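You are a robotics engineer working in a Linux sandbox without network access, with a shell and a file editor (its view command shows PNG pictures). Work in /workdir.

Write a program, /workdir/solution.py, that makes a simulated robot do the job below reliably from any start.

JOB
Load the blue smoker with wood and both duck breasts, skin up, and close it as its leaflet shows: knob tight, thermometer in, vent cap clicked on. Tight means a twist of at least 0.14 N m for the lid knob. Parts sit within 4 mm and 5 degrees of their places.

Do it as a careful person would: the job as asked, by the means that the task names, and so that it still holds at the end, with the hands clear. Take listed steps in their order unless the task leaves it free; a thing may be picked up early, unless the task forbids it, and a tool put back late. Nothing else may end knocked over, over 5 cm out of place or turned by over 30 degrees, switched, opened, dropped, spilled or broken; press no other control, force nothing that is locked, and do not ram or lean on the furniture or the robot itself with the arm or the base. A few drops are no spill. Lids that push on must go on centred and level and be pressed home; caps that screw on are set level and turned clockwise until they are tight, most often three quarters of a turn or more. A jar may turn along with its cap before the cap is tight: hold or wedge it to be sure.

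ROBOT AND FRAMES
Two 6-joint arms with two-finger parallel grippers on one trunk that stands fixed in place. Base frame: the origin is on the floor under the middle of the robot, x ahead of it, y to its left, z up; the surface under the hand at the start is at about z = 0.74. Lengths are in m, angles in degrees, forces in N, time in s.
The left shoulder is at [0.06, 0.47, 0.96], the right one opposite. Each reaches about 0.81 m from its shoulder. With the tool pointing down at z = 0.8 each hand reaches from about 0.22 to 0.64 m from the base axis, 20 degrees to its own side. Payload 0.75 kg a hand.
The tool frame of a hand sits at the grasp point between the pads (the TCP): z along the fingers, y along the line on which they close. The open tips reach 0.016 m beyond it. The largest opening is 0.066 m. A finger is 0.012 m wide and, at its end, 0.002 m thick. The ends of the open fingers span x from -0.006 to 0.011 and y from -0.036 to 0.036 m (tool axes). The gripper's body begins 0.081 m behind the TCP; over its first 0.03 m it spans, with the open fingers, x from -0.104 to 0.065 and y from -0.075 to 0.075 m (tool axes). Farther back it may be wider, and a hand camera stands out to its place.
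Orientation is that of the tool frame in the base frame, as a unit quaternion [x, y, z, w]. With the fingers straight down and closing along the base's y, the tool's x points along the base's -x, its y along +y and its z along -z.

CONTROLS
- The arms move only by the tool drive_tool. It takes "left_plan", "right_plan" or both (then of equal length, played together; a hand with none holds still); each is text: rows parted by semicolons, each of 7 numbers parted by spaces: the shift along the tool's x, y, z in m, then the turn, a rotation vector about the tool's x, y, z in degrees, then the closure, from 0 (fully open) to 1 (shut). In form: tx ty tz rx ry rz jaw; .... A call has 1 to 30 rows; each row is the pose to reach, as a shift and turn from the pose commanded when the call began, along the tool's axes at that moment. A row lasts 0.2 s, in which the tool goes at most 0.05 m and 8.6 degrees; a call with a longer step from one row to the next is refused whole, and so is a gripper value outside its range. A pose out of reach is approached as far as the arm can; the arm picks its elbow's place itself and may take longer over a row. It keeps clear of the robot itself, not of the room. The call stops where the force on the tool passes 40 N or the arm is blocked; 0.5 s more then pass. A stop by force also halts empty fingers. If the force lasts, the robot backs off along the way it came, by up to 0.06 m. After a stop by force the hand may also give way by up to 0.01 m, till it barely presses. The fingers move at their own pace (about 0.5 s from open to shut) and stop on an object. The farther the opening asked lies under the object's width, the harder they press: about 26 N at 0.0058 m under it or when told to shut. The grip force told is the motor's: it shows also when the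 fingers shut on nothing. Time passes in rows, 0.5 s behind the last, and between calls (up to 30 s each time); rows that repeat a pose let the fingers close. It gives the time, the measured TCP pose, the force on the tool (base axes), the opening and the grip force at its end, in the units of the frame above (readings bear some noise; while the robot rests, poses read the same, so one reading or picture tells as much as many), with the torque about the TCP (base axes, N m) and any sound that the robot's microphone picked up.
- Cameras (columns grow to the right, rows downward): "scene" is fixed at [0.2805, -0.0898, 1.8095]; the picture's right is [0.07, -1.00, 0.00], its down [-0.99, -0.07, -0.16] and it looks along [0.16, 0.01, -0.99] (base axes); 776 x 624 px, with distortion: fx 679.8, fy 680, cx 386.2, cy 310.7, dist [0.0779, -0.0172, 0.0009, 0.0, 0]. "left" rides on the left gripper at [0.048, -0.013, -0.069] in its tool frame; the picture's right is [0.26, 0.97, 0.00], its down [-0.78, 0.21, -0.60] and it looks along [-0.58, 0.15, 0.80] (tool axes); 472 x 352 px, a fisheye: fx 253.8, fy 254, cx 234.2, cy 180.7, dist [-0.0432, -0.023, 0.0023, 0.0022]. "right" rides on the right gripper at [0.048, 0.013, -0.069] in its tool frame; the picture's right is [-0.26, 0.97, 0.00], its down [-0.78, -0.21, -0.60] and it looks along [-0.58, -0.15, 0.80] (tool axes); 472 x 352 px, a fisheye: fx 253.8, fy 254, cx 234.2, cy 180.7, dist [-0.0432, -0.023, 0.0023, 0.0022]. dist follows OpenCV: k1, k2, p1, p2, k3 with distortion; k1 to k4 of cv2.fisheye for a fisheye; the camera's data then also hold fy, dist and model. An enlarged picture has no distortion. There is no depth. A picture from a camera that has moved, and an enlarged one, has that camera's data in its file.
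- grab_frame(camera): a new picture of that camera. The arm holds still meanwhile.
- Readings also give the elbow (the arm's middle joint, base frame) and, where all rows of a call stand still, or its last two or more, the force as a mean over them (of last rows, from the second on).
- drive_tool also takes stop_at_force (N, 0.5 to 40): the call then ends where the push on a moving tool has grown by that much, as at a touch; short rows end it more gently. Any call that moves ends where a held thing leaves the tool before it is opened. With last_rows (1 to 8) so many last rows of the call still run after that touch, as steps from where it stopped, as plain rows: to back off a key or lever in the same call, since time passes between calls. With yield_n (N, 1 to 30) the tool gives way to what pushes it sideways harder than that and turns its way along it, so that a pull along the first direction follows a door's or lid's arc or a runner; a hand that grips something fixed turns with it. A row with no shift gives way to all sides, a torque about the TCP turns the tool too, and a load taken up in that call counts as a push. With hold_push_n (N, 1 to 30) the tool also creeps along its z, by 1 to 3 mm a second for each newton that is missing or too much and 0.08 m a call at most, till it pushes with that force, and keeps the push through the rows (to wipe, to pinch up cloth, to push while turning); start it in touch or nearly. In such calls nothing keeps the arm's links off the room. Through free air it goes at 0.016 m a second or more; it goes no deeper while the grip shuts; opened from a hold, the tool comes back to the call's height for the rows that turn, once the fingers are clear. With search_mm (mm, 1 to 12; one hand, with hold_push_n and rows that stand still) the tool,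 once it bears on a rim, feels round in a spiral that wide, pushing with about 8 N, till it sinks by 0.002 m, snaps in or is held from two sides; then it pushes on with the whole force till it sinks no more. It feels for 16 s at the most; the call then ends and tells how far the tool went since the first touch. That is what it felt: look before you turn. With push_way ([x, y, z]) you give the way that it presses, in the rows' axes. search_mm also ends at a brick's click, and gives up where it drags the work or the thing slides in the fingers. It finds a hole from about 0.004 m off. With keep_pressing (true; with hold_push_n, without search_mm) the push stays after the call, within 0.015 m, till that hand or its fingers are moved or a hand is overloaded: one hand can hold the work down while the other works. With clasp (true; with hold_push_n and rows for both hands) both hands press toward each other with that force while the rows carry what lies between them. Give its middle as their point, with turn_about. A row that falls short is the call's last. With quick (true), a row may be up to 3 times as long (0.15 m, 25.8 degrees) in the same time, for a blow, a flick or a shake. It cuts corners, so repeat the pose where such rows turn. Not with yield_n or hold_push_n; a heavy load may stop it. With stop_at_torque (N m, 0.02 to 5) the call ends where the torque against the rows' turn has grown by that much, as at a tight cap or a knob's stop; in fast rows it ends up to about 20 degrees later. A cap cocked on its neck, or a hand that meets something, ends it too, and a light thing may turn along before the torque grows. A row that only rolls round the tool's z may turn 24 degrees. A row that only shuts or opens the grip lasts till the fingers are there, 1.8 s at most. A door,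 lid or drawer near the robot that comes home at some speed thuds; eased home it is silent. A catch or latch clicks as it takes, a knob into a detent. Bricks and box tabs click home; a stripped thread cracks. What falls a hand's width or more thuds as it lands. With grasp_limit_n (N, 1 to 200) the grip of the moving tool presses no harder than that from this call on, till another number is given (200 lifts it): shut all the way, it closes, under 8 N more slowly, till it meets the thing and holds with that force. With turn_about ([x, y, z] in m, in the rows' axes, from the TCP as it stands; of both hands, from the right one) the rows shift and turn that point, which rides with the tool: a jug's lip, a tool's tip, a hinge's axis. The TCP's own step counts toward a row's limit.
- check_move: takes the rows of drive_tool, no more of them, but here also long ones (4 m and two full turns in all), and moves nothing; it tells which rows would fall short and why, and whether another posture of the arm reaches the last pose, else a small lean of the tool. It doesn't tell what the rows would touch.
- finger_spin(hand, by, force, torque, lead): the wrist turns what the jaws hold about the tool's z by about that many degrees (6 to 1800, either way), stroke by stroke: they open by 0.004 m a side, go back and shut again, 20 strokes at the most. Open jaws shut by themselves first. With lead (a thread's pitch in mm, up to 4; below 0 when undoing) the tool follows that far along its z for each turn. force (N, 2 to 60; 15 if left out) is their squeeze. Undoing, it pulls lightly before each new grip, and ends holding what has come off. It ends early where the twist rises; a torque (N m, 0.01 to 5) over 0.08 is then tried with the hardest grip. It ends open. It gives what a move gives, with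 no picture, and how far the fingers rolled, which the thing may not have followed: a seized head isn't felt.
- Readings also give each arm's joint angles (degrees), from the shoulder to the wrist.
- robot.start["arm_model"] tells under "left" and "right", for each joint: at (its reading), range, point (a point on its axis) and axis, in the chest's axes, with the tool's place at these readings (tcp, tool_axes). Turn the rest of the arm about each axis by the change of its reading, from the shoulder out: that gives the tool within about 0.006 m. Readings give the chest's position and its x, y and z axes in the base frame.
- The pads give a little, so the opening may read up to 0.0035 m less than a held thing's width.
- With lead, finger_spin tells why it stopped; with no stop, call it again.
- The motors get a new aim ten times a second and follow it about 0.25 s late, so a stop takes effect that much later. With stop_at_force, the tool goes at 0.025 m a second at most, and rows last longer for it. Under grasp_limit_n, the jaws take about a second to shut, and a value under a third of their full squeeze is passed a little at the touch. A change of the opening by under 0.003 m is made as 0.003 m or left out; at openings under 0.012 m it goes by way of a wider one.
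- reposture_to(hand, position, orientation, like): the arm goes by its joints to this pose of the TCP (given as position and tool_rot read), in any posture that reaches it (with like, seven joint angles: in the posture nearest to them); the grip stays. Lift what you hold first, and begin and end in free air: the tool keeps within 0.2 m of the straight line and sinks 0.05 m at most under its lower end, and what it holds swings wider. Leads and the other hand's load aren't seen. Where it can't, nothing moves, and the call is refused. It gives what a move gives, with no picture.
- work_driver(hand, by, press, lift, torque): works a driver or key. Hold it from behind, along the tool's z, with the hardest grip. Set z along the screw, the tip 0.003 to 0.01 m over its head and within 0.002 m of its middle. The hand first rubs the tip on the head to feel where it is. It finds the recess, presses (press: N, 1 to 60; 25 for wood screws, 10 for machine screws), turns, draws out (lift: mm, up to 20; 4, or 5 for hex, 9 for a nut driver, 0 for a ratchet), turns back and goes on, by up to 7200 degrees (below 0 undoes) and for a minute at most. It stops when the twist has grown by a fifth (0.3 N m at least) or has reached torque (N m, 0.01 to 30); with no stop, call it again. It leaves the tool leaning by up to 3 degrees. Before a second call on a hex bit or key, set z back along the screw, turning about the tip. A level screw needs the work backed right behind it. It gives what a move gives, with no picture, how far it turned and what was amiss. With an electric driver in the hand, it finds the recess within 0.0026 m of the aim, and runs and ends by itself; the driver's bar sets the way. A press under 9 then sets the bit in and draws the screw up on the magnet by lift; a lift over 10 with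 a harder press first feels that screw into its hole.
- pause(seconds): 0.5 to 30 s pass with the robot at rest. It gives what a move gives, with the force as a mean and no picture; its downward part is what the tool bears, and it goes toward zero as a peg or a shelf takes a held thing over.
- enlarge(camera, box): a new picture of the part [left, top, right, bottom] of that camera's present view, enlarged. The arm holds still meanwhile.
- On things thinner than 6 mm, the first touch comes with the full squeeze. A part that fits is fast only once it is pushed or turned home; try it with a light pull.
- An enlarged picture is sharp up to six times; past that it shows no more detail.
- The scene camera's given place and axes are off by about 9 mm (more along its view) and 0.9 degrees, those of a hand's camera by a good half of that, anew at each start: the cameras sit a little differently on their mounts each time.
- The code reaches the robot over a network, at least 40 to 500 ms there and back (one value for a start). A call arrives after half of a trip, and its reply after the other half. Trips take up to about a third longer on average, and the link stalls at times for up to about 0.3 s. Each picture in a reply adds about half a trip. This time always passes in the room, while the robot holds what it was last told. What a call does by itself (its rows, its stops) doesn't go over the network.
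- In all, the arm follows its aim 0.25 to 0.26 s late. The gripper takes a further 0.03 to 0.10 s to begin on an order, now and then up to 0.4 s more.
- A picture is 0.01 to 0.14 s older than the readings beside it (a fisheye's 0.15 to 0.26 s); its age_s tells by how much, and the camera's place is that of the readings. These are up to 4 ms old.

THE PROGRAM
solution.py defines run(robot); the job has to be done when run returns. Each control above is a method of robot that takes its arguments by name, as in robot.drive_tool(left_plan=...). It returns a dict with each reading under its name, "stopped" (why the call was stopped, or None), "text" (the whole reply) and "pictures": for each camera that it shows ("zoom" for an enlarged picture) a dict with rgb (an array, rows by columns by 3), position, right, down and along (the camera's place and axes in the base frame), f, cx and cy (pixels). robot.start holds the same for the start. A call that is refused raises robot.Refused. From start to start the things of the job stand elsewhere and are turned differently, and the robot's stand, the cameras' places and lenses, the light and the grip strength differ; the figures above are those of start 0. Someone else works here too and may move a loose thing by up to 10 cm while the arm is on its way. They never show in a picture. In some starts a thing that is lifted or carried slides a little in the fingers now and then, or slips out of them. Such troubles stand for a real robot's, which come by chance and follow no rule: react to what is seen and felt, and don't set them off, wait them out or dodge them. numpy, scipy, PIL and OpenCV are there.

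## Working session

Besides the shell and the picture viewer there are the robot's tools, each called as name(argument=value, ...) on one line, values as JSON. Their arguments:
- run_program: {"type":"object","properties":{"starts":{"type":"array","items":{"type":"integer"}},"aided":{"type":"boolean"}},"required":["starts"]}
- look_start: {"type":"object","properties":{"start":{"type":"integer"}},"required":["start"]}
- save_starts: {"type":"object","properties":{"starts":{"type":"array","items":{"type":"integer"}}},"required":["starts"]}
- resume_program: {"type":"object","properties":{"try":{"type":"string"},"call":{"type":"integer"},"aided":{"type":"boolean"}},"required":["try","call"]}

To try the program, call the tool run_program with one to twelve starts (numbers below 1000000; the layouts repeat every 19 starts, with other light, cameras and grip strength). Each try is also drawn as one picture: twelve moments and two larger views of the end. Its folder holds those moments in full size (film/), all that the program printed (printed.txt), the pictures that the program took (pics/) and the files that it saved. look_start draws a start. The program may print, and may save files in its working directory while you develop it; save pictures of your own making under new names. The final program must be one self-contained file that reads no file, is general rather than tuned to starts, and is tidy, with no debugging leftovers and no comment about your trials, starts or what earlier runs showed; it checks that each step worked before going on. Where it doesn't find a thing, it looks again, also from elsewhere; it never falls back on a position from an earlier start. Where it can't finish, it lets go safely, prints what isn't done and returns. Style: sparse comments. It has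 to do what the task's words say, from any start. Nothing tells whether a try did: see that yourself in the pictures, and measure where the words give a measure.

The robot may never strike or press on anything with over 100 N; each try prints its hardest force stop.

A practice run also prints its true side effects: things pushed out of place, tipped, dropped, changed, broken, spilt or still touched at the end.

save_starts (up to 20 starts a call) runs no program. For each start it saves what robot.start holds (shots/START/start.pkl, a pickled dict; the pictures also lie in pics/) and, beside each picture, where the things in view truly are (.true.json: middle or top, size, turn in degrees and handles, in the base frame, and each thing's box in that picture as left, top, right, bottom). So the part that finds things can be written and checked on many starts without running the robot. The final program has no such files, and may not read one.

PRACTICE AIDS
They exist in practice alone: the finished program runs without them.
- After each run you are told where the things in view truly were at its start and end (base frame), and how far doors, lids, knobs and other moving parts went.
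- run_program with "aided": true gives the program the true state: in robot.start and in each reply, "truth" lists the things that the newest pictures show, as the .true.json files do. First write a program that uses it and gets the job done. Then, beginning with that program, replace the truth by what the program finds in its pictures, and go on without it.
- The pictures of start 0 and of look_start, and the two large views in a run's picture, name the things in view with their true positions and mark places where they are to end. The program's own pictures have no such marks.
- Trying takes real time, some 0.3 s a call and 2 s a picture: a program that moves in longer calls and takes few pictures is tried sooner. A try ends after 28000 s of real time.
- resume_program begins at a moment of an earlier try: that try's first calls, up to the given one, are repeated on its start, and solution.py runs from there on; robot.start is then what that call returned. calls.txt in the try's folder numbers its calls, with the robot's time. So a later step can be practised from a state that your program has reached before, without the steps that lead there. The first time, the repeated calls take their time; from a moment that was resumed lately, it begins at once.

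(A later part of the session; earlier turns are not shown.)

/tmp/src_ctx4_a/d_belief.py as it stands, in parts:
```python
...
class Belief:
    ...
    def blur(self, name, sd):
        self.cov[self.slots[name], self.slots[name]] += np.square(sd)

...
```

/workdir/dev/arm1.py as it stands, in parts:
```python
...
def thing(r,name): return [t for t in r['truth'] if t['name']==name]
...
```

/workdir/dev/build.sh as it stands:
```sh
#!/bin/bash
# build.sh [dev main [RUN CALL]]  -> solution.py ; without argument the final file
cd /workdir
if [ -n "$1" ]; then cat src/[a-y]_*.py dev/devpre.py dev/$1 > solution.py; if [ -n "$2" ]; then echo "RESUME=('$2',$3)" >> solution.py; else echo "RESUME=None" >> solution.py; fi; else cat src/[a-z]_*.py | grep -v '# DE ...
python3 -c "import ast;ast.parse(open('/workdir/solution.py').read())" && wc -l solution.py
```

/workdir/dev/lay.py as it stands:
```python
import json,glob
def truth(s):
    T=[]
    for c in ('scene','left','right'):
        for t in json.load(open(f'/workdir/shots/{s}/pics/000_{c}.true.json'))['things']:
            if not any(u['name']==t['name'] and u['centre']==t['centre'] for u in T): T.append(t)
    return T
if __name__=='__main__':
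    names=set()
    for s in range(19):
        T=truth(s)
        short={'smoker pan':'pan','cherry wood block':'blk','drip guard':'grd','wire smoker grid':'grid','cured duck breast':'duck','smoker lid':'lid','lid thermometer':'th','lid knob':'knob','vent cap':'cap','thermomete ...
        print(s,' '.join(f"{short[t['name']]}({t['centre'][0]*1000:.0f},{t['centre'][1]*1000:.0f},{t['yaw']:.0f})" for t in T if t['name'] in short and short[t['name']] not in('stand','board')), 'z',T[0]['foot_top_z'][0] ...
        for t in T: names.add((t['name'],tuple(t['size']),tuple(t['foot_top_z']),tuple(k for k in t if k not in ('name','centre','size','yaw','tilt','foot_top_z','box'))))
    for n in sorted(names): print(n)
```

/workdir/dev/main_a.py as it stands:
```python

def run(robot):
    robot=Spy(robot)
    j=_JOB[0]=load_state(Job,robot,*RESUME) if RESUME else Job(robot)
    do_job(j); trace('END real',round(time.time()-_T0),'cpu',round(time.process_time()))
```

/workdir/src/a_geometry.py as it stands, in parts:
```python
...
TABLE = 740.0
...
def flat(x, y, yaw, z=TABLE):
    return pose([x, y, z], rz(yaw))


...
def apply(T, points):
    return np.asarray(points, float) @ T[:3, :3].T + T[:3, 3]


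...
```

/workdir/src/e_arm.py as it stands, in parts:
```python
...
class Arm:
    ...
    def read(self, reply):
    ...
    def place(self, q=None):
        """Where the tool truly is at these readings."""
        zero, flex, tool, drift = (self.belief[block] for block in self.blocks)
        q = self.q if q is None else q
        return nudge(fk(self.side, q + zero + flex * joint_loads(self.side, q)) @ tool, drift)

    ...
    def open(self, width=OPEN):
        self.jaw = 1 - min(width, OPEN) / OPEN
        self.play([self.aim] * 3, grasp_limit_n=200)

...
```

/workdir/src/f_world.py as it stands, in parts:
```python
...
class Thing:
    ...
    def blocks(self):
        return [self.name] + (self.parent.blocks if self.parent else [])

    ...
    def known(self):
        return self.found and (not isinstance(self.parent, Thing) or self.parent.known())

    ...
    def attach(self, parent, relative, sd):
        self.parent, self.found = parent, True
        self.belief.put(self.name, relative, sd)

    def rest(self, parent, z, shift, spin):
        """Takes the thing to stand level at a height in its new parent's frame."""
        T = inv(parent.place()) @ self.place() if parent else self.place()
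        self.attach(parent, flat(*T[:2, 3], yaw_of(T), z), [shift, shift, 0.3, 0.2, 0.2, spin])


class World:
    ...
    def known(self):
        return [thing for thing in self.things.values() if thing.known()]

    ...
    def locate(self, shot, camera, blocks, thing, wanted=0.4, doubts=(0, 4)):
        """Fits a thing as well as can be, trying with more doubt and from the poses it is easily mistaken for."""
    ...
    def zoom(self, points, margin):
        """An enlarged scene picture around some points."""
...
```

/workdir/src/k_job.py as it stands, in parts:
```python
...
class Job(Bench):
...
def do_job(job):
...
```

```bash
cd /workdir && cat src/i_hands.py src/k_job.py; cat dev/devpre.py
```

```text
# ---------------------------------------------------------------- handling

MASSES = {"pan": 1.2, "guard": 0.2, "grid": 0.1, "stand": 0.1}
GRIPS = {"duck": 5, "cap": 3}  # N; anything else takes the full grip
DEPTHS = {"grid": 15.5, "lid": 7, "knob": 8, "cap": 10.5, "thermometer": 34}  # from the first touch to the seat


class Hands(Survey):
    """Taking, carrying, sliding and setting down."""

    def confirm(self, arm, thing):
        self.belief.blur(thing.name, [0.4, 0.4, 0, 0, 0, 0.4])
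        if not self.look(arm, thing)[thing]:
            raise Trouble(f"the {thing.sort} is not where it was")

    def approach(self, arm, thing, hold):
        """Brings the open hand over a thing; returns what gives the tool pose at a height above the hold."""
        def aim(height=0.0):
            return raised(thing.place() @ hold.T, height)

        trace("GRASP", thing.name, arm.name, hold.note, thing.place()[:3, 3])  # DEV
        planned, arm.hold = thing.place(), hold
        arm.jump(at_height(aim(), max(915, aim(90)[2, 3])))
        arm.open(hold.opening)
        self.look(arm)
        for height in (55, 22):
            arm.go(aim(height))
            self.confirm(arm, thing)
            if norm(between(planned, thing.place())[:3 if thing.sort in ROUND else 6]) > 20:
                raise Trouble(f"the {thing.sort} stands otherwise than planned")
        return aim

    def enclose(self, arm, thing, hold):
        aim = self.approach(arm, thing, hold)
        arm.go(aim(7), 8)
        arm.settle(aim(7), 1.0)
        arm.creep(aim())
        arm.settle(aim())
        self.look(arm, thing); audit(self, thing, None); trace("  grasp miss", between(aim(), arm.place()))  # DEV

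    def grip(self, arm, thing):
        arm.shut(GRIPS.get(thing.sort, 200))
        if not max(1.2, arm.hold.width - 4) < arm.width < arm.hold.width + (7 if thing.sort == "pan" else 3):
            raise Trouble(f"the fingers closed to {arm.width:.0f} mm on the {thing.sort}")

    def grasp(self, arm, thing, hold):
        self.enclose(arm, thing, hold)
        self.grip(arm, thing)
        thing.origin = thing.parent, self.belief[thing.name]
        relative = inv(arm.place()) @ thing.place()
        relative[1, 3] -= apply(relative, hold.point)[1]
        thing.attach(arm, relative, [1.2, 0.6, 1.2, 1.5, 2, 1.5])
        arm.held = thing

    def let_go(self, arm, parent, z, shift=2.0, spin=2.0):
        thing = arm.held
        thing.rest(parent, z, shift, spin)
        arm.held = None
        arm.relax()
        arm.open(arm.hold.release)
        arm.go(raised(arm.place(), 50), 12)
        self.look(arm, thing)
        audit(self, thing, thing.parent)  # DEV

    def check_load(self, arm, *things):
        """Looks at how the held thing sits, and at some other things."""
        thing = arm.held
        if arm.width < max(1.2, arm.hold.width - 4):
            raise Trouble(f"the {thing.sort} slipped out")
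        self.belief.blur(thing.name, [0.25, 0.1, 0.25, 0.3, 0.5, 0.2])
        shares = self.look(arm, *things)
        if things and thing.kind.size.max() > 100:
            audit(self, thing, things[0])  # DEV
            shares[thing] += self.look_from_above(thing)[thing]
        for other, share in shares.items():
            if not share:
                raise Trouble(f"the {other.sort} is not seen from the hand")

    def carry(self, arm, goal):
        """Takes the held thing to a tool pose, as low as what stands on the way allows."""
        thing, start = arm.held, arm.place()
        layout, hand = self.layout(thing), hand_body(round(arm.width))
        for z in max(start[2, 3], goal[2, 3]) + np.arange(0, 150, 12):
            path = arm.path(at_height(start, z), at_height(goal, z))
            tools = [arm.place(q) for q in path or []]
            if path and all(clearance(thing.kind, T @ self.belief[thing.name], layout, 14) >= 14
                            and clearance(hand, T, layout, 14) >= 14 for T in tools):
                if z > start[2, 3] + 2:
                    arm.go(at_height(start, z), 15)
                arm.go(at_height(goal, z), 20)
                if z > goal[2, 3] + 2:
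                    arm.go(goal, 12)
                return
        raise Trouble(f"there is no way for the {thing.sort}")

    def hover(self, arm, parent, relative, height):
        """Brings the held thing over its place; returns what gives the tool pose at a height above that."""
        thing = arm.held

        def aim(above=0.0):
            goal = parent.place() @ relative if parent else relative
            return raised(goal @ inv(self.belief[thing.name]), above)

        arm.go(raised(arm.place(), 22), 8)
        self.check_load(arm)
        self.carry(arm, aim(height))
        if parent:
            self.belief.blur(parent.blocks[-1], [0.7, 0.7, 0, 0, 0, 0.3])
        for _ in range(3):
            self.check_load(arm, *[parent] * bool(parent))
            audit(self, thing, parent)  # DEV
            miss = between(arm.place(), aim(height))
            if norm(miss[:2]) < 2.5 and norm(miss[3:]) < 1.5:
                break
            arm.go(aim(height), 8)
        return aim

    def line_up(self, arm, aim, parent, height):
        """Brings the held thing closely over its place."""
        foot = self.belief[arm.held.name][:3, 3]
        arm.go(aim(height), 10)
        for _ in range(3):
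            arm.settle(aim(height), point=foot)
            self.check_load(arm, parent)
            audit(self, arm.held, parent)  # DEV
            if norm(between(arm.place() @ pose(foot), aim(height) @ pose(foot))[[0, 1, 5]]) < 0.9:
                break

    def lower(self, arm, aim, height, stir=0.0):
        """Sets the held thing down from a height above its place, feeling for it; tells how high it came to rest."""
        foot = self.belief[arm.held.name][:3, 3]
        if stir:
            arm.creep(aim(height - 3), foot, learn=False)
            height -= 11
            miss = arm.creep(aim(height), foot, stir, learn=False)
            trace("  stirred to", round(height, 1), "miss", miss)  # DEV
            if miss[2] < -4:
                return height - miss[2]
        for height in np.linspace(height, -2.5, int(height / 6) + 3)[1:]:
            miss = arm.creep(aim(height), foot, learn=False)
            trace("  lowered to", round(height, 1), "miss", miss)  # DEV
            if miss[2] < -3:
                break
        return height - miss[2]

    def seat(self, arm, aim, parent):
        """Lowers the held thing into its seat, feeling for the way in."""
        sort = arm.held.sort
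        depth, peg = DEPTHS.get(sort, 0), sort in ("knob", "thermometer")
        gap = depth + 4.5 + peg if depth else 7
        for stir in (2, 3.5, 4.5):
            self.line_up(arm, aim, parent, gap)
            rest = self.lower(arm, aim, gap, stir * (depth > 0 and not peg))
            trace("REST", sort, rest)  # DEV
            if peg and rest > 3:
                arm.press(6, **{"search_mm": 4} if rest > depth - 5 - depth / 10 else {})
                rest = (arm.place() - aim())[2, 3]
                trace("REST after search", rest)  # DEV
            self.check_load(arm, parent); audit(self, arm.held, parent)  # DEV
            if rest < 3 + depth / 12:
                return
        raise Trouble(f"the {sort} does not go into its seat")

    def put(self, arm, parent, goal):
        """Carries the held thing to a pose on the table or on another thing and lets it go there."""
        if parent:
            top = max(parent.kind.size[2] + 15 - goal[2, 3], 20)
            self.seat(arm, self.hover(arm, parent, goal, top), parent)
        else:
            aim = self.hover(arm, None, goal, 22)
            arm.go(aim(7), 10)
            self.lower(arm, aim, 7)
        self.let_go(arm, parent, goal[2, 3])

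    def set_aside(self, thing, plan):
        _, arm, hold, goal = plan
        self.grasp(arm, thing, hold)
        self.put(arm, None, goal)

    def drag(self, thing, choices, goal):
        plan = plan_drag(self.arms, thing, choices, goal, self.layout(thing))
        if not plan:
            raise Trouble(f"no hand can slide the {thing.sort}")
        arm, hold, end = plan
        self.grasp(arm, thing, hold)
        aim = end @ inv(self.belief[thing.name])
        arm.load = unit(arm.place()[:3, 3] - aim[:3, 3]) * 10 * MASSES[thing.sort]
        with suppress(Trouble):
            way = between(arm.place(), aim)
            if norm(way[:2]) > 40:
                arm.go(nudge(aim, -way * 25 / norm(way[:2])), 10)
            arm.go(aim, 6)
        self.let_go(arm, None, TABLE, 5, 4)

    def free_hand(self, arm):
        """Puts back what a hand still holds, or else lowers it where it is, and opens the fingers."""
        thing = arm.held
        if thing:
            with suppress(Trouble):
                self.grip(arm, thing)
                self.put(arm, *thing.origin)
        if arm.held:
            with suppress(Trouble):
                while arm.width > max(1.2, arm.hold.width - 4) and arm.creep(raised(arm.place(), -8), learn=False)[2] > -5:
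                    pass
            thing.rest(None, TABLE, 5, 5)
            thing.found, arm.held = False, None
        if arm.jaw == 1:
            arm.open(max(arm.width + 7, arm.hold.release))


# ---------------------------------------------------------------- making room

# The leaflet's steps: the sort of part, what bears it, and its place along and above that.
SLOTS = [("block", "pan", 56, 3.3), ("block", "pan", 0, 3.3), ("block", "pan", -56, 3.3), ("guard", "pan", 0, 3.3),
         ("grid", "pan", 0, 46.5), ("duck", "pan", 46.6, 49.5), ("duck", "pan", -46.6, 49.5), ("lid", "pan", 0, 55),
         ("knob", "lid", 0, 44), ("cap", "lid", COLLAR, 41.5), ("thermometer", "lid", GROMMET, 14)]
TURNS = {"block": (0, 180), "guard": (0, 180), "grid": (0, 180), "knob": range(0, 360, 45), "cap": range(0, 360, 45)}


def seats(slot):
    sort, _, y, z = slot
    return [flat(0, y, yaw, z) for yaw in TURNS.get(sort, (0,))]


class Bench(Hands):
    """The pan is too heavy to lift and too far off to load, so it is slid nearer through a cleared lane."""

    def choose_bench(self):
        pan = self.things["pan"].place()
        board, grid = (apply(thing.place(), thing.kind.wire)[:, 1] for thing in map(self.things.get, ("board", "grid")))
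        x, start = pan[:2, 3]
        y = min(np.clip(grid.max() + 86, 0, 25), board.min() - 84)
        if y - 45 < start < y + 7 and start > -130:
            y = start
        self.bench = flat(305, y, -90)
        self.lane = (Body([box((x - 112, x + 112), (min(y - 80, start), max(y + 76, start)), (TABLE, TABLE + 62)),
                           box((182, x + 1), (y - 80, y + 76), (TABLE, TABLE + 62))]), np.eye(4))

    def delivery(self, thing, spot, layout):
        """What it will cost to bring a thing, or what it bears, from a spot into the smoker."""
        cost, smoker = 0, [(PLATFORM, np.eye(4)), (KINDS["pan"], self.bench)]
        for part in self.things.values():
            slots = [slot for slot in SLOTS if slot[0] == part.sort]
            if slots and part.rides(thing):
                base = raised(self.bench, 55 * (slots[0][1] == "lid"))
                plan = plan_move(self.arms, part.sort, spot @ inv(thing.place()) @ part.place(),
                                 [base @ goal for goal in seats(slots[0])[:3]], layout + smoker, smoker)
                cost += plan[0] if plan else np.inf
        return cost

    def spots(self, thing, layout, rather_not=()):
        """Free spots on the table near the robot with what they cost, the best first."""
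        here, found = thing.place(), []
        yaws = {"guard": (0, -90, 90, 180), "stand": (-90,), "grid": (-90, 90)}.get(thing.sort, (yaw_of(here),))
        for x, y, yaw in itertools.product(range(215, 440, 15), range(-500, 460, 15), yaws):
            spot = flat(x, y, yaw)
            outline = apply(spot, thing.kind.wire)
            cost = norm((spot - here)[:2, 3]) / 100 + abs(wrap(yaw - yaw_of(here))) / 90
            if outline[:, 0].min() > 200 and self.is_bare(outline):
                gap = min(body.gap_to(apply(inv(T), outline), 40) for body, T in layout)
                if gap > 12:
                    cost += sum(3 * (body.gap_to(apply(inv(T), outline), 40) < 22) for body, T in rather_not)
                    found.append((cost + ((40 - gap) / 14) ** 2, spot))
        return sorted(found, key=lambda item: item[0])

    def plan_aside(self, thing, keep_free, movable=(), reserve=False):
        """The best plan to set a thing aside so that it can be fetched later, or None."""
        layout, best, limit = self.layout(thing, *movable), None, 40
        loose = [(other.kind, other.place()) for other in movable
                 if clearance(other.kind, other.place(), keep_free) > 12]
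        for cost, spot in self.spots(thing, layout + keep_free, loose):
            if cost >= limit:
                break
            if clearance(thing.kind, spot, layout + keep_free) < 12:
                continue
            plan = plan_move(self.arms, thing.sort, None if reserve else thing.place(), [spot], layout, layout,
                             limit - cost)
            if plan:
                cost += plan[0] + self.delivery(thing, spot, layout)
                if cost < limit:
                    best, limit = plan, cost - 1.5
        return best

    def clear_lane(self):
        """Takes the next thing out of the pan's way; tells whether there was one."""
        pan, guard, grid = (self.things[name] for name in ("pan", "guard", "grid"))
        small = [thing for thing in self.known() if thing.sort in ("stand", "block", "knob") and not thing.parent]
        in_lane = [thing for thing in small + [grid, guard] if not thing.parent
                   and clearance(thing.kind, thing.place(), [self.lane]) < (-3 if thing is grid else 10)]
        keep_free = [self.lane]
        if guard in in_lane:
            plan = self.plan_aside(guard, keep_free, small, True)
            if plan:
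                keep_free.append((guard.kind, plan[3]))
        for thing in small + in_lane:
            if thing in in_lane or clearance(thing.kind, thing.place(), keep_free) < 10:
                plan = self.plan_aside(thing, keep_free[:1] if thing is guard else keep_free)
                if thing is guard and thing.place()[0, 3] > 500 and (not plan or plan[0] > 9):
                    self.drag(thing, BAR_ENDS, nudge(thing.place(), np.r_[-130, np.zeros(5)]))
                elif plan:
                    self.set_aside(thing, plan)
                else:
                    raise Trouble(f"there is no room for the {thing.sort}")
                return True
        for thing in small:
            if self.delivery(thing, thing.place(), self.layout(thing, pan)) == np.inf:
                plan = self.plan_aside(thing, keep_free)
                if plan:
                    self.set_aside(thing, plan)
                    return True
        return False

    def fetch_pan(self):
        """Does the next step of bringing the pan to where the hands can load it; tells whether there was one."""
        pan = self.things["pan"]
        self.choose_bench()
        (x, y), goal = pan.place()[:2, 3], self.bench
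        if x < goal[0, 3] + 20 and abs(y - goal[1, 3]) < 25:
            self.bench = pan.place()
            return False
        if not self.clear_lane():
            if abs(y - goal[1, 3]) > (7 if x > 450 else 20):
                board = self.things["board"]
                nearest = apply(board.place(), board.kind.wire)[:, 0].max() + 118
                self.drag(pan, LONG_WALLS, flat(np.clip(nearest, x - 0.15 * abs(y - goal[1, 3]), x), goal[1, 3], -90))
            else:
                self.drag(pan, SHORT_WALLS, goal)
        return True


# ---------------------------------------------------------------- the job

class Job(Bench):
    tight = snapped = False
    latest = None

    def open_slots(self):
        return [slot for slot in SLOTS if all(thing.slot != slot for thing in self.things.values())]

    def load(self, slot):
        """Brings the part that is easiest to fetch into a slot, or first to where a hand can fetch it."""
        bearer = self.things[slot[1]]
        parts = [thing for thing in self.known() if thing.sort == slot[0] and not thing.slot]
        parts = [thing for thing in parts if thing.parent is bearer] or parts
        plans = [(plan_move(self.arms, thing.sort, thing.place(), [bearer.place() @ goal for goal in seats(slot)],
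                            self.layout(thing), self.layout(thing)), thing) for thing in parts]
        plans = [(plan, thing) for plan, thing in plans if plan]
        if not plans:
            for thing in parts:
                thing = self.things[thing.blocks[-1]] if thing.parent is not bearer else thing
                plan = self.plan_aside(thing, [])
                if plan:
                    return self.set_aside(thing, plan)
            raise Trouble(f"no hand can bring the {slot[0]}")
        (_, arm, hold, goal), thing = min(plans, key=lambda item: item[0][0])
        goal = inv(bearer.place()) @ goal
        self.grasp(arm, thing, hold)
        self.put(arm, bearer, goal)
        thing.slot, thing.tries, self.latest = slot, thing.tries + 1, thing.sort

    def inspect(self):
        """Measures the parts last put in; one that is off its place has to be put in again."""
        pan, lid = self.things["pan"], self.things["lid"]
        root = self.things[pan.blocks[-1]]
        parts = [thing for thing in self.known() if thing.sort == self.latest and thing.slot and thing is not root]
        shot = self.zoom(apply(root.place(), root.kind.wire), 25)
        self.belief.blur(root.name, [1.5, 1.5, 0, 0, 0, 0.7])
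        self.locate(shot, self.scene_camera, ["scene"], lid if lid.slot else pan, 0.3)
        for thing in parts:
            self.belief.blur(thing.name, [2, 2, 0, 0, 0, 1.5])
            seen = self.locate(shot, self.scene_camera, ["scene"], thing, 0.4)
            T = self.belief[thing.name]
            shift, spin = np.hypot(T[0, 3], T[1, 3] - thing.slot[2]), abs(wrap(yaw_of(T), 180)) * (thing.sort not in ROUND)
            trace("INSPECT", thing.name, round(seen, 2), T[:3, 3], round(shift, 1), round(spin, 1)); audit(self, thing, thing.parent)  # DEV
            if not seen or shift > min(3.6, 1.8 + 0.4 * thing.tries) or spin > min(4.5, 2.5 + 0.5 * thing.tries):
                print(f"The {thing.sort} is {shift:.1f} mm and {spin:.1f} degrees off its place.")
                thing.slot, thing.found = None, bool(seen)
        keep(shot)  # DEV
        if lid.slot and lid.parent:
            lid.rest(None, TABLE + lid.slot[3], 1, 0.5)
            pan.attach(lid, flat(0, 0, 0, -lid.slot[3]), [0.7, 0.7, 0.2, 0.1, 0.1, 0.4])

    def tighten(self):
        """Runs the knob down in long strokes, then turns it on in small steps until the twist is enough."""
        knob = self.things["knob"]
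        knob.attach(knob.parent, flat(0, 0, 0, 42), [0.3, 0.3, 1.5, 0.2, 0.2, 1])
        arm, hold = plan_touch(self.arms, knob, HOLDS["knob"], self.layout(knob))
        self.enclose(arm, knob, hold)
        for _ in range(9):
            arm.roll(-150 - arm.q[5], 20)
            self.grip(arm, knob)
            if not arm.roll(280, 10, stop_at_torque=0.1):
                trace("STROKE stop", arm.q[5], arm.twist())  # DEV
                for _ in range(15):
                    arm.roll(1.5, 2)
                    trace("  twist", round(arm.q[5], 1), round(arm.twist(), 2))  # DEV
                    if arm.twist() > 0.27:
                        self.tight = True
                        break
            arm.open(hold.opening)
            if self.tight:
                knob.rest(knob.parent, 40, 0.3, 1)
                return self.rise(arm, 930)
        raise Trouble("the knob does not get tight")

    def snap(self):
        """Presses the cap home with the shut fingers."""
        cap = self.things["cap"]
        arm, hold = plan_touch(self.arms, cap, CAP_TOP, self.layout(cap))
        aim = self.approach(arm, cap, hold)
        arm.shut(200)
        arm.go(aim(5), 8)
        arm.settle(aim(5))
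        arm.creep(aim(), learn=False)
        arm.clicked = False
        for force in (10, 16, 23, 30):
            arm.press(force)
            self.snapped = arm.clicked
            if self.snapped:
                cap.rest(cap.parent, 40, 0.3, 1)
                return self.rise(arm, 930)
        raise Trouble("the cap does not click on")

    def step(self):
        """Looks at the table and does what is next; tells whether there was anything to do."""
        self.survey()
        if self.latest:
            self.inspect()
        slots = self.open_slots()
        save_state(self, slots[:1])  # DEV
        if len(slots) == len(SLOTS) and self.fetch_pan():
            return True
        if self.things["knob"].slot and not self.tight:
            self.tighten()
        elif self.things["cap"].slot and not self.snapped:
            self.snap()
        elif slots:
            self.load(slots[0])
        else:
            return False
        return True

    def left_to_do(self):
        return ([f"put in the {slot[0]}" for slot in self.open_slots()]
                + ["tighten the knob"] * (not self.tight) + ["click the cap on"] * (not self.snapped))


def do_job(job):
    troubles = (Trouble, job.robot.Refused)
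    failures = 0
    for _ in range(70):
        try:
            if not job.step():
                break
        except troubles as trouble:
            print(f"Setback: {trouble}.")
            trace("!!!", trouble)  # DEV
            failures += 1
            for arm in job.arms:
                if arm.hold and not arm.parked:
                    arm.hold.cost += 1.5
                with suppress(*troubles):
                    job.free_hand(arm)
            if failures > 5:
                break
    with suppress(*troubles):
        job.park_arms()
    print("Not done: " + ", ".join(job.left_to_do()) + "." if job.left_to_do() else "The smoker is loaded and closed.")
import pickle, time, os
np.set_printoptions(precision=1, suppress=True, linewidth=200)
DBG = []; _N = [0]; _TRUTH = []; _T0 = time.time()
NAMES={'smoker pan':'pan','cherry wood block':'block','drip guard':'guard','wire smoker grid':'grid','cured duck breast':'duck','smoker lid':'lid','lid thermometer':'thermometer','lid knob':'knob','vent cap':'cap','thermometer stand':'stand','narrow meat board':'board'}
_CALLS = [0]; _JOB = [None]
def trace(*a):
    with open('trace.txt', 'a') as f: print(_CALLS[0], *a, file=f)
def brief(r):
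    t = r['text'].split('\n'); i = [k for k, l in enumerate(t) if l.startswith('chest axes')]
    return ' | '.join(l for l in (t[i[0] + 1:] if i else t) if not l.startswith(('truth', 'stops so far')))[:400]
def mark(shot):
    _N[0] += 1; shot.n = _N[0]; return _N[0]
def keep(shot):
    if shot is None: return
    pickle.dump(dict(lens=shot.lens, T=shot.T, free=np.packbits(shot.free), dbg=[(u, w) for s, u, w in DBG if s is shot], truth=list(_TRUTH), state={t.name: (t.sort, t.place(), t.parent and t.parent.name) for t in _JOB[0].things.values()}, arms=[(a.q, a.width, a.place()) for a in _JOB[0].arms]), open('shot%03d.pkl' % shot.n, 'wb')); DBG.clear()
def tpose(t): return flat(t['centre'][0]*1000, t['centre'][1]*1000, t['yaw'], t['foot_top_z'][0]*1000)
def true_of(thing):
    c = [t for t in _TRUTH if NAMES.get(t['name']) == thing.sort]
    return min(c, key=lambda t: norm(np.array(t['centre'][:2]) * 1000 - thing.place()[:2, 3])) if c else None
def audit(world, thing, other):
    mid = lambda t: apply(t.place(), [0, 0, t.kind.size[2] / 2])
    a = true_of(thing); b = true_of(other) if isinstance(other, Thing) else None
    if not a: return
    e = mid(thing) - np.array(a['centre']) * 1000; dy = yaw_of(thing.place()) - a['yaw']; rel = ''
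    if b:
        e = e - (mid(other) - np.array(b['centre']) * 1000); dy -= yaw_of(other.place()) - b['yaw']
        rel = 'true rel %s yaw %.1f' % (rz(-b['yaw']) @ (np.array(a['centre']) - b['centre']) * 1000 + [0, 0, (other.kind.size[2] - thing.kind.size[2]) / 2], wrap(a['yaw'] - b['yaw']))
    trace('  AUDIT', thing.name, 'vs', other.name if b else 'world', 'err', e, 'yaw %.1f' % wrap(dy, 180), 'tilt est %.1f true' % tilt_of(thing.place()), a['tilt'], rel)
class Spy:
    def __init__(s, robot): s.robot = robot; s.start = robot.start; s.Refused = robot.Refused; _TRUTH[:] = robot.start.get('truth', [])
    def __getattr__(s, name):
        def call(**k):
            r = getattr(s.robot, name)(**k); _CALLS[0] += 1
            if 'truth' in r and r.get('pictures'): _TRUTH[:] = r['truth']
            return r
        return call
def seed_truth(job, truth, noise=0):
    count = {}
    for t in truth:
        sort = NAMES.get(t['name'])
        if not sort: continue
        count[sort] = count.get(sort, 0) + 1
        name = f'{sort} {count[sort]}' if sort in ('block', 'duck') else sort
        th = job.things[name]; th.attach(None, tpose(t), [1.5, 1.5, .3, .1, .1, 1.5])
    if not job.things['board'].found:
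        a, b = (job.things[f'duck {k}'].place() for k in (1, 2)); m = (a + b)[:3, 3] / 2; d = (a - b)[:2, 3] * np.sign(b[1, 3] - a[1, 3])
        th = job.things['board']; th.attach(None, flat(m[0], m[1], np.degrees(np.arctan2(d[1], d[0]))), [1.5, 1.5, .3, .1, .1, 1.5])
    for n in ('cap', 'thermometer'):
        th = job.things[n]; th.rest(job.things['stand'], th.place()[2, 3] - TABLE, .7, 1)
def save_state(job, tag):
    d = dict(calls=_CALLS[0], belief=job.belief.__dict__, things=[(t.name, {k: v for k, v in t.__dict__.items() if k not in ('belief', 'kind', 'parent', 'origin')}, t.parent and t.parent.name) for t in job.things.values()],
             arms=[{k: (v and v.name if k == 'held' else v) for k, v in a.__dict__.items() if k not in ('robot', 'belief', 'reply', 'hold')} for a in job.arms],
             job={k: v for k, v in job.__dict__.items() if isinstance(v, (np.ndarray, float, int, str))}, lens=job.overview.lens)
    pickle.dump(d, open('state%03d.pkl' % _CALLS[0], 'wb')); trace('STATE', tag)
def load_state(cls, robot, run, call):
    import glob
    d = pickle.load(open(glob.glob('/workdir/runs/%s*/state%03d.pkl' % (run, call))[0], 'rb'))
    robot.start = dict(robot.start, pictures={'scene': d['lens']}); job = cls(robot); job.belief.__dict__.update(d['belief']); job.__dict__.update(d['job']); _CALLS[0] = d['calls']
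    for n, v, _ in d['things']: job.things[n].__dict__.update(v)
    every = job.things | {a.name: a for a in job.arms}
    for n, _, p in d['things']: job.things[n].parent = every.get(p)
    for a, v in zip(job.arms, d['arms']): a.__dict__.update(v); a.held = every.get(a.held); a.reply = robot.start
    return job
```

```bash
cd /workdir && python3 - <<'EOF'
import re
p='src/k_job.py'; s=open(p).read()
s=s.replace('''        thing.slot, thing.tries, self.latest = slot, thing.tries + 1, thing.sort
''','''        thing.slot, thing.tries, self.latest = slot, thing.tries + 1, thing.sort
        if thing.sort == "lid":  # it hides the pan, so it stands for the whole smoker from here on
            thing.rest(None, TABLE + slot[3], 1, 0.5)
            bearer.attach(thing, flat(0, 0, 0, -slot[3]), [0.7, 0.7, 0.2, 0.1, 0.1, 0.4])
''')
s=s.replace('''        pan, lid = self.things["pan"], self.things["lid"]
        root = self.things[pan.blocks[-1]]
        parts = [thing for thing in self.known() if thing.sort == self.latest and thing.slot and thing is not root]
        shot = self.zoom(apply(root.place(), root.kind.wire), 25)
        self.belief.blur(root.name, [1.5, 1.5, 0, 0, 0, 0.7])
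        self.locate(shot, self.scene_camera, ["scene"], lid if lid.slot else pan, 0.3)
''','''        root = self.things[self.things["pan"].blocks[-1]]
        parts = [thing for thing in self.known() if thing.sort == self.latest and thing.slot and thing is not root]
        shot = self.zoom(apply(root.place(), root.kind.wire), 25)
        self.belief.blur(root.name, [1.5, 1.5, 0, 0, 0, 0.7])
        self.locate(shot, self.scene_camera, ["scene"], root, 0.3)
''')
s=s.replace('''        if lid.slot and lid.parent:
            lid.rest(None, TABLE + lid.slot[3], 1, 0.5)
            pan.attach(lid, flat(0, 0, 0, -lid.slot[3]), [0.7, 0.7, 0.2, 0.1, 0.1, 0.4])
''','')
open(p,'w').write(s)
open('src/z_run.py','w').write('''

def run(robot):
    do_job(Job(robot))
''')
EOF
dev/build.sh main_a.py; python3 dev/lay.py | head -30
```

```text
1844 solution.py
0 pan(594,-33,-82) blk(305,-28,-79) blk(445,-310,103) blk(440,-250,71) grd(597,-188,-90) grid(600,-352,-81) duck(428,173,-94) duck(424,29,-90) lid(596,158,-86) th(384,-121,-70) knob(378,-308,99) cap(397,-159,110) z 0.74
1 pan(591,65,-91) blk(470,-51,79) blk(352,-181,134) blk(369,-258,-73) grd(602,-86,-89) grid(544,-238,-87) duck(424,248,-104) duck(395,107,-100) lid(589,232,-89) th(398,-60,-85) knob(295,-261,142) cap(402,-100,95) z 0.74
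2 pan(603,77,-92) blk(347,-1,99) blk(378,-324,-120) blk(277,-161,34) grd(570,-80,-86) grid(528,-241,-82) duck(432,269,-92) duck(431,125,-88) lid(600,255,90) th(406,-68,-60) knob(298,-283,64) cap(427,-103,120) z 0.74
3 pan(587,66,-88) blk(383,-210,-95) blk(330,-76,-69) blk(439,-209,155) grd(583,-99,-91) grid(599,-250,-88) duck(394,267,-85) duck(412,125,-81) lid(591,262,-96) th(441,-72,-107) knob(294,-327,175) cap(429,-110,73) z 0.74
4 pan(610,64,-88) blk(331,-5,-20) blk(519,-69,-132) blk(594,-58,55) grd(305,-191,-16) grid(571,-202,-94) duck(425,245,-89) duck(433,102,-85) lid(597,242,-92) th(431,-53,-85) knob(424,-285,83) cap(434,-93,95) z 0.74
5 pan(599,115,-82) blk(339,116,110) blk(426,-236,125) blk(318,31,-24) grd(612,-48,-90) grid(592,-200,-91) duck(431,302,-92) duck(431,158,-88) lid(587,299,-87) th(421,24,-77) knob(325,-191,115) cap(430,-14,103) z 0.74
6 pan(589,183,-97) blk(375,-54,80) blk(431,106,125) blk(367,-139,-65) grd(608,16,-98) grid(606,-142,-87) duck(416,374,-93) duck(414,230,-89) lid(592,356,-87) th(426,38,-129) knob(344,-227,-109) cap(400,7,51) z 0.74
7 pan(596,69,-81) blk(358,-97,112) blk(451,-285,-169) blk(365,-152,63) grd(604,-93,-94) grid(599,-249,-85) duck(410,262,-93) duck(406,118,-89) lid(597,245,-90) th(426,-21,-90) knob(298,-74,-139) cap(425,-61,90) z 0.74
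8 pan(586,-45,-91) blk(399,-71,2) blk(344,-223,157) blk(325,-124,43) grd(593,-188,-90) grid(592,-342,-84) duck(416,175,-93) duck(414,31,-89) lid(596,120,-89) th(449,-158,-97) knob(337,-286,-13) cap(444,-198,83) z 0.74
9 pan(587,174,-95) blk(433,-103,140) blk(326,55,137) blk(339,-156,-48) grd(582,-1,-90) grid(589,-149,-91) duck(401,362,-106) duck(367,222,-102) lid(605,365,-92) th(431,82,-86) knob(287,-75,-60) cap(434,43,94) z 0.74
10 pan(593,182,-91) blk(465,-1,74) blk(325,206,-179) blk(452,-198,-40) grd(599,24,-93) grid(620,-139,-95) duck(438,340,-93) duck(435,196,-89) lid(603,366,-92) th(389,66,-104) knob(373,-228,-172) cap(379,27,76) z 0.74
11 pan(596,59,-92) blk(312,49,-174) blk(280,0,-4) blk(350,-242,172) grd(576,-100,-99) grid(549,-265,-90) duck(419,246,-95) duck(411,102,-91) lid(595,245,-77) th(427,-14,-92) knob(296,-327,75) cap(426,-54,88) z 0.74
12 pan(605,167,-89) blk(369,-54,169) blk(405,-194,-90) blk(340,-269,113) grd(604,16,-91) grid(615,-156,-95) duck(382,371,-84) duck(403,228,-80) lid(594,330,-84) th(457,40,-93) knob(275,119,153) cap(455,0,87) z 0.74
13 pan(604,157,-88) blk(426,-151,155) blk(356,-145,-119) blk(290,-219,53) grd(589,12,-91) grid(618,-152,-90) duck(383,341,-92) duck(382,197,-88) lid(594,328,-98) th(406,74,-60) knob(352,-46,-124) cap(426,39,120) z 0.74
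14 pan(603,168,-93) blk(355,-147,88) blk(433,-37,-65) blk(329,-257,-77) grd(585,6,-95) grid(570,-152,-86) duck(399,337,-106) duck(365,197,-102) lid(587,355,-92) th(390,77,-61) knob(276,-31,84) cap(409,42,119) z 0.74
15 pan(599,66,-82) blk(312,-303,30) blk(396,-91,-89) blk(353,-224,93) grd(615,-94,-89) grid(607,-253,-90) duck(376,236,-83) duck(398,94,-79) lid(597,255,-89) th(466,-65,-107) knob(368,-162,-32) cap(455,-104,73) z 0.74
16 pan(606,178,-85) blk(413,-64,129) blk(328,-35,4) blk(327,-93,99) grd(600,13,-90) grid(570,-133,-92) duck(369,344,-85) duck(387,201,-81) lid(597,347,-92) th(418,40,-98) knob(289,28,68) cap(413,0,82) z 0.74
17 pan(608,77,-90) blk(365,-125,10) blk(309,-303,-113) blk(444,-170,41) grd(611,-98,-81) grid(616,-251,91) duck(358,196,-93) duck(356,52,-89) lid(593,253,-99) th(439,-46,-99) knob(380,-258,130) cap(433,-86,81) z 0.74
18 pan(587,-32,-92) blk(336,23,103) blk(419,-367,-87) blk(431,-259,137) grd(597,-188,-90) grid(587,-348,-81) duck(431,152,-92) duck(431,8,-88) lid(590,167,-85) th(403,-147,-126) knob(305,-259,-52) cap(379,-179,54) z 0.74
('cherry wood block', (0.032, 0.028, 0.017), (0.74, 0.757), ())
('cured duck breast', (0.112, 0.05, 0.026), (0.748, 0.774), ())
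('drip guard', (0.112, 0.188, 0.037), (0.74, 0.777), ())
('lid knob', (0.036, 0.036, 0.028), (0.74, 0.768), ())
('lid thermometer', (0.036, 0.036, 0.053), (0.746, 0.799), ())
('narrow meat board', (0.28, 0.066, 0.008), (0.74, 0.748), ())
('smoked duck chunk', (0.032, 0.024, 0.026), (0.75, 0.774), ())
('smoker lid', (0.136, 0.206, 0.052), (0.74, 0.792), ())
('smoker pan', (0.136, 0.206, 0.062), (0.74, 0.802), ())
('thermometer stand', (0.08, 0.044, 0.04), (0.74, 0.78), ())
('vent cap', (0.024, 0.024, 0.017), (0.78, 0.797), ())
```

run_program(starts=[0,1], aided=true)

```text
start 0: the program ran to its end; ended at 779 s after 457 calls; force stops 0; side effects: none; picture: runs/028_start0/film.png
truly, at the start (base frame, m): smoker pan middle [0.594, -0.033, 0.771], turned -82.0 degrees; cherry wood block middle [0.305, -0.028, 0.748], turned -79.0 degrees; cherry wood block middle [0.445, -0.31, 0.748], turned 103.0 degrees; cherry wood block middle [0.44, -0.25, 0.748], turned 71.0 degrees; drip guard middle [0.597, -0.188, 0.758], turned -90.0 degrees; wire smoker grid middle [0.6, -0.352, 0.755], turned -81.0 degrees; cured duck breast middle [0.428, 0.173, 0.761], turned -94.0 degrees; cured duck breast middle [0.424, 0.029, 0.761], turned -90.0 degrees; smoker lid middle [0.596, 0.158, 0.766], turned -86.0 degrees; lid thermometer middle [0.384, -0.121, 0.772], turned -70.0 degrees; lid knob middle [0.378, -0.308, 0.754], turned 99.0 degrees; vent cap middle [0.397, -0.159, 0.788], turned 110.0 degrees; thermometer stand middle [0.39, -0.138, 0.76], turned -70.0 degrees; narrow meat board middle [0.426, 0.101, 0.744], turned -92.0 degrees; smoked duck chunk middle [0.449, -0.474, 0.762], turned 99.0 degrees
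truly, at the end (base frame, m): smoker pan middle [0.302, -0.133, 0.771], turned -91.0 degrees; cherry wood block middle [0.309, 0.012, 0.748], turned -79.0 degrees; cherry wood block middle [0.441, -0.31, 0.748], turned 99.0 degrees; cherry wood block middle [0.358, -0.133, 0.752], turned 89.0 degrees; drip guard middle [0.277, -0.336, 0.758], turned 0.0 degrees; wire smoker grid middle [0.6, -0.352, 0.755], turned -81.0 degrees; cured duck breast middle [0.428, 0.173, 0.761], turned -94.0 degrees; cured duck breast middle [0.424, 0.029, 0.761], turned -90.0 degrees; smoker lid middle [0.596, 0.158, 0.766], turned -86.0 degrees; lid thermometer middle [0.348, -0.481, 0.772], turned -90.0 degrees; lid knob middle [0.378, -0.308, 0.754], turned 99.0 degrees; vent cap middle [0.349, -0.521, 0.788], turned 90.0 degrees
Setback: the block is not where it was.
Setback: the pan is not seen from the hand.
Setback: the pan is not seen from the hand.
Setback: the pan is not seen from the hand.
Setback: the pan is not seen from the hand.
Setback: the pan is not seen from the hand.
Not done: put in the block, put in the block, put in the guard, put in the grid, put in the duck, put in the duck, put in the lid, put in the knob, put in the cap, put in the thermometer, tighten the knob, click the cap on.

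start 1: the program ran to its end; ended at 991 s after 544 calls; force stops 0; side effects: none; picture: runs/028_start1/film.png
truly, at the start (base frame, m): smoker pan middle [0.591, 0.065, 0.771], turned -91.0 degrees; cherry wood block middle [0.47, -0.051, 0.748], turned 79.0 degrees; cherry wood block middle [0.352, -0.181, 0.748], turned 134.0 degrees; cherry wood block middle [0.369, -0.258, 0.748], turned -73.0 degrees; drip guard middle [0.602, -0.086, 0.758], turned -89.0 degrees; wire smoker grid middle [0.544, -0.238, 0.755], turned -87.0 degrees; cured duck breast middle [0.424, 0.248, 0.761], turned -104.0 degrees; cured duck breast middle [0.395, 0.107, 0.761], turned -100.0 degrees; smoker lid middle [0.589, 0.232, 0.766], turned -89.0 degrees; lid thermometer middle [0.398, -0.06, 0.772], turned -85.0 degrees; lid knob middle [0.295, -0.261, 0.754], turned 142.0 degrees; vent cap middle [0.402, -0.1, 0.788], turned 95.0 degrees; narrow meat board middle [0.409, 0.178, 0.744], turned -102.0 degrees; thermometer stand middle [0.4, -0.078, 0.76], turned -85.0 degrees; smoked duck chunk middle [0.449, -0.374, 0.762], turned 99.0 degrees; smoked duck chunk middle [0.523, -0.374, 0.762], turned 90.0 degrees
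truly, at the end (base frame, m): smoker pan middle [0.306, -0.056, 0.771], turned -91.0 degrees; cherry wood block middle [0.292, 0.085, 0.748], turned 79.0 degrees; cherry wood block middle [0.353, -0.18, 0.748], turned 135.0 degrees; cherry wood block middle [0.362, -0.056, 0.752], turned 88.0 degrees; drip guard middle [0.263, -0.392, 0.758], turned 180.0 degrees; wire smoker grid middle [0.544, -0.238, 0.755], turned -87.0 degrees; cured duck breast middle [0.424, 0.248, 0.761], turned -104.0 degrees; cured duck breast middle [0.395, 0.107, 0.761], turned -100.0 degrees; smoker lid middle [0.589, 0.232, 0.766], turned -89.0 degrees; lid thermometer middle [0.363, -0.344, 0.772], turned -91.0 degrees; lid knob middle [0.295, -0.261, 0.754], turned 142.0 degrees; vent cap middle [0.363, -0.384, 0.788], turned 89.0 degrees; thermometer stand middle [0.363, -0.362, 0.76], turned -91.0 degrees
Setback: the pan is not seen from the hand.
Setback: the pan is not seen from the hand.
Setback: the pan is not seen from the hand.
Setback: the pan is not seen from the hand.
Setback: the pan is not seen from the hand.
Setback: the pan is not seen from the hand.
Not done: put in the block, put in the block, put in the guard, put in the grid, put in the duck, put in the duck, put in the lid, put in the knob, put in the cap, put in the thermometer, tighten the knob, click the cap on.
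```

```bash
cd /workdir; grep -E "GRASP|REST|INSPECT|!!!|END|STATE" runs/028_start0/trace.txt | cut -c1-170; grep -n -m1 -B22 "pan is not seen" runs/028_start0/trace.txt | cut -c1-200; grep END runs/028_start1/trace.txt; cat dev/sv.py
```

```text
22 STATE [('block', 'pan', 56, 3.3)]
22 GRASP stand right (0, 0, 0, 8) [ 386.7 -135.3  740. ]
52 STATE [('block', 'pan', 56, 3.3)]
52 GRASP block 3 right (267, 0, 0, 8) [303.1 -23.4 740. ]
81 STATE [('block', 'pan', 56, 3.3)]
81 GRASP guard right (270, -20, 0, 10) [ 595.6 -185.7  740.1]
114 STATE [('block', 'pan', 56, 3.3)]
114 GRASP pan right (90, 35, 0, 8) [591.5 -30.4 740.1]
137 STATE [('block', 'pan', 56, 3.3)]
137 GRASP pan right (180, 0, 0, 7) [ 574.8 -125.1  740. ]
161 STATE [('block', 'pan', 56, 3.3)]
161 GRASP pan right (0, 0, 0, 7) [ 326.7 -128.3  740. ]
183 STATE [('block', 'pan', 56, 3.3)]
183 GRASP block 1 right (87, 0, 0, 8) [ 439.4 -248.8  740. ]
188 !!! the block is not where it was
193 STATE [('block', 'pan', 56, 3.3)]
193 GRASP block 1 right (267, 0, 0, 8) [ 508.8 -218.4  740. ]
222 REST block 0.769015666605469
231 INSPECT block 1 0.69 [-1.9 56.6  3.3] 2.0 0.3
231 STATE [('block', 'pan', 0, 3.3)]
231 GRASP block 2 right (-3, 0, 0, 8) [ 444.1 -308.8  740.1]
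258 !!! the pan is not seen from the hand
274 INSPECT block 1 0.61 [-1.9 56.5  3.4] 1.9 0.1
274 STATE [('block', 'pan', 0, 3.3)]
274 GRASP block 2 right (177, 0, 0, 8) [ 440.3 -310.7  740. ]
295 !!! the pan is not seen from the hand
314 INSPECT block 1 0.68 [-1.7 56.7  3.4] 1.9 0.3
314 STATE [('block', 'pan', 0, 3.3)]
314 GRASP block 3 right (267, 0, 0, 8) [305.3   9.4 740.1]
344 !!! the pan is not seen from the hand
363 INSPECT block 1 0.75 [-1.9 56.8  3.5] 2.0 0.6
363 STATE [('block', 'pan', 0, 3.3)]
363 GRASP block 3 right (87, 5, 0, 8) [306.7  11.7 740. ]
389 !!! the pan is not seen from the hand
408 INSPECT block 1 0.73 [-1.9 56.8  3.7] 2.0 0.5
408 STATE [('block', 'pan', 0, 3.3)]
408 GRASP block 2 right (-3, -5, 0, 8) [ 440.4 -310.4  739.9]
435 !!! the pan is not seen from the hand
457 END real 973 cpu 54
764-252   miss [-0.3  0.1 -1.4  0.4  0.1  0.5] q [-0.  -0.1  0.4  0.1 -0.7 -0.5] way [0 0 1 1 0 0]
765-253 look right #82 at [ 300.6 -124.4  827.5] q [ 58.3  35.2  85.8  -6.6  75.7 -19.4]
766-253   fit block 2 ok 0.83 35 [-0.1  0.   0.1  0.4 -0.3  0.1] sd [0.5 0.5 1.5 1.3 1.2 1. ]
767-253   fit block 1 ok 0.74 22 [-0.8 -0.6 -0.5 -0.1  0.   0. ] sd [1.3 1.2 1.9 0.7 0.7 1. ]
768-253   fit block 3 ok 0.89 41 [ 0.   0.1  0.9  0.1  0.  -0.1] sd [1.  1.7 1.9 0.7 0.7 1.1]
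769-253   fit pan ok 0.64 54 [ 0.7 -0.4 -0.6  0.1 -0.1  0.1] sd [0.6 0.6 0.8 0.3 0.3 0.3]
770-253   fit pan ok 0.9 76 [ 0.1 -1.  -1.5  0.1  0.1  0.1] sd [4.6 4.6 2.2 0.6 0.6 4. ]
771-253   AUDIT block 2 vs pan err [-1.7 -0.3  7.4] yaw -0.6 tilt est 0.9 true 19 true rel [-2.   2.  69.5] yaw 1.0
772-254 play right 14 dev [ 0.1 -0.4  0.8  0.1  0.7  0.1] F [ -8.  -10.   14.3] w 25.4 {} 
773-254   miss [ 0.5  0.3  5.5  0.1 -0.3 -0.4] q [-0.  -0.7  0.1 -0.   0.5  0.4] way [1 0 1 1 1 0]
774-255 play right 4 dev [ 0.1 -1.   0.8 -0.   0.9  0.6] F [-7.2 -8.7 20.1] w 25.4 {} 
775-255   miss [ 0.7  1.1  4.4  0.3 -0.4 -0.4] q [ 0.  -0.6 -0.  -0.1  0.2  0.4] way [1 0 1 0 1 1]
776-256 play right 3 dev [ 0.1 -0.8  0.6 -0.1  0.9  0.6] F [ -9.3 -13.7  18.8] w 25.7 {} 
777-256   miss [ 1.2  0.4 -0.4  0.  -0.1  0.1] q [-0.1  0.2 -0.2 -0.1 -0.  -0.1] way [1 0 1 0 1 1]
778-257 play right 3 dev [-0.2 -0.7  0.3 -0.1 -0.3 -0. ] F [ -4.8 -10.3  11.1] w 25.7 {} 
779-257   miss [ 1.2  0.4 -0.1 -0.  -0.   0. ] q [-0.1  0.2 -0.3 -0.1  0.1 -0.1] way [0 0 1 0 0 0]
780-258 look right #83 at [ 302.1 -125.2  762. ] q [ 58.1  43.2  85.9  -7.1  68.6 -17.9]
781-258   fit block 2 ok 0.71 33 [-0.2 -0.3  1.3 -0.1 -0.1 -0. ] sd [0.4 0.5 1.3 1.1 1.1 0.9]
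782-258   fit block 2 ok 0.7 33 [-0.  -0.5  2.1  0.1 -0.1 -0.3] sd [0.6 4.  4.2 6.1 1.3 1. ]
783-258   fit block 1 ok 0.65 29 [ 0.1  0.8 -0.  -0.  -0.1  0.4] sd [1.4 1.  1.3 0.7 0.8 1.1]
784-258   fit pan BAD 0.0 0 [0. 0. 0. 0. 0. 0.] sd [0.7 0.6 0.7 0.3 0.4 0.4]
785-258   fit pan BAD 0.0 0 [0. 0. 0. 0. 0. 0.] sd [4.5 4.5 2.1 0.6 0.6 4. ]
786:258 !!! the pan is not seen from the hand
544 END real 1222 cpu 63
# sv.py RUN k n1 n2 ... : overlay of the fits of shots
from lib import *
def load(run,n):
    d=pickle.load(open(glob.glob(f'/workdir/runs/{run}*/shot{n:03d}.pkl')[0],'rb')); s=Shot(d['lens']); s.T=d['T']; s.d=d; s.free0=s.free.copy(); s.free=np.unpackbits(d["free"])[:s.free.size].reshape(s.free.shape); return s
if __name__=='__main__':
    ims=[]
    for a in sys.argv[3:]:
        n,*b=a.split(':'); s=load(sys.argv[1],int(n)); k=float(sys.argv[2])
        im=show(s,[(s,u,w) for u,w in s.d['dbg']],k)
        if b: l,t,r,bt=[int(int(v)*k) for v in b[0].split(',')]; im=im[t:bt,l:r]
        ims.append(label(im,n))
    pack(ims)
```

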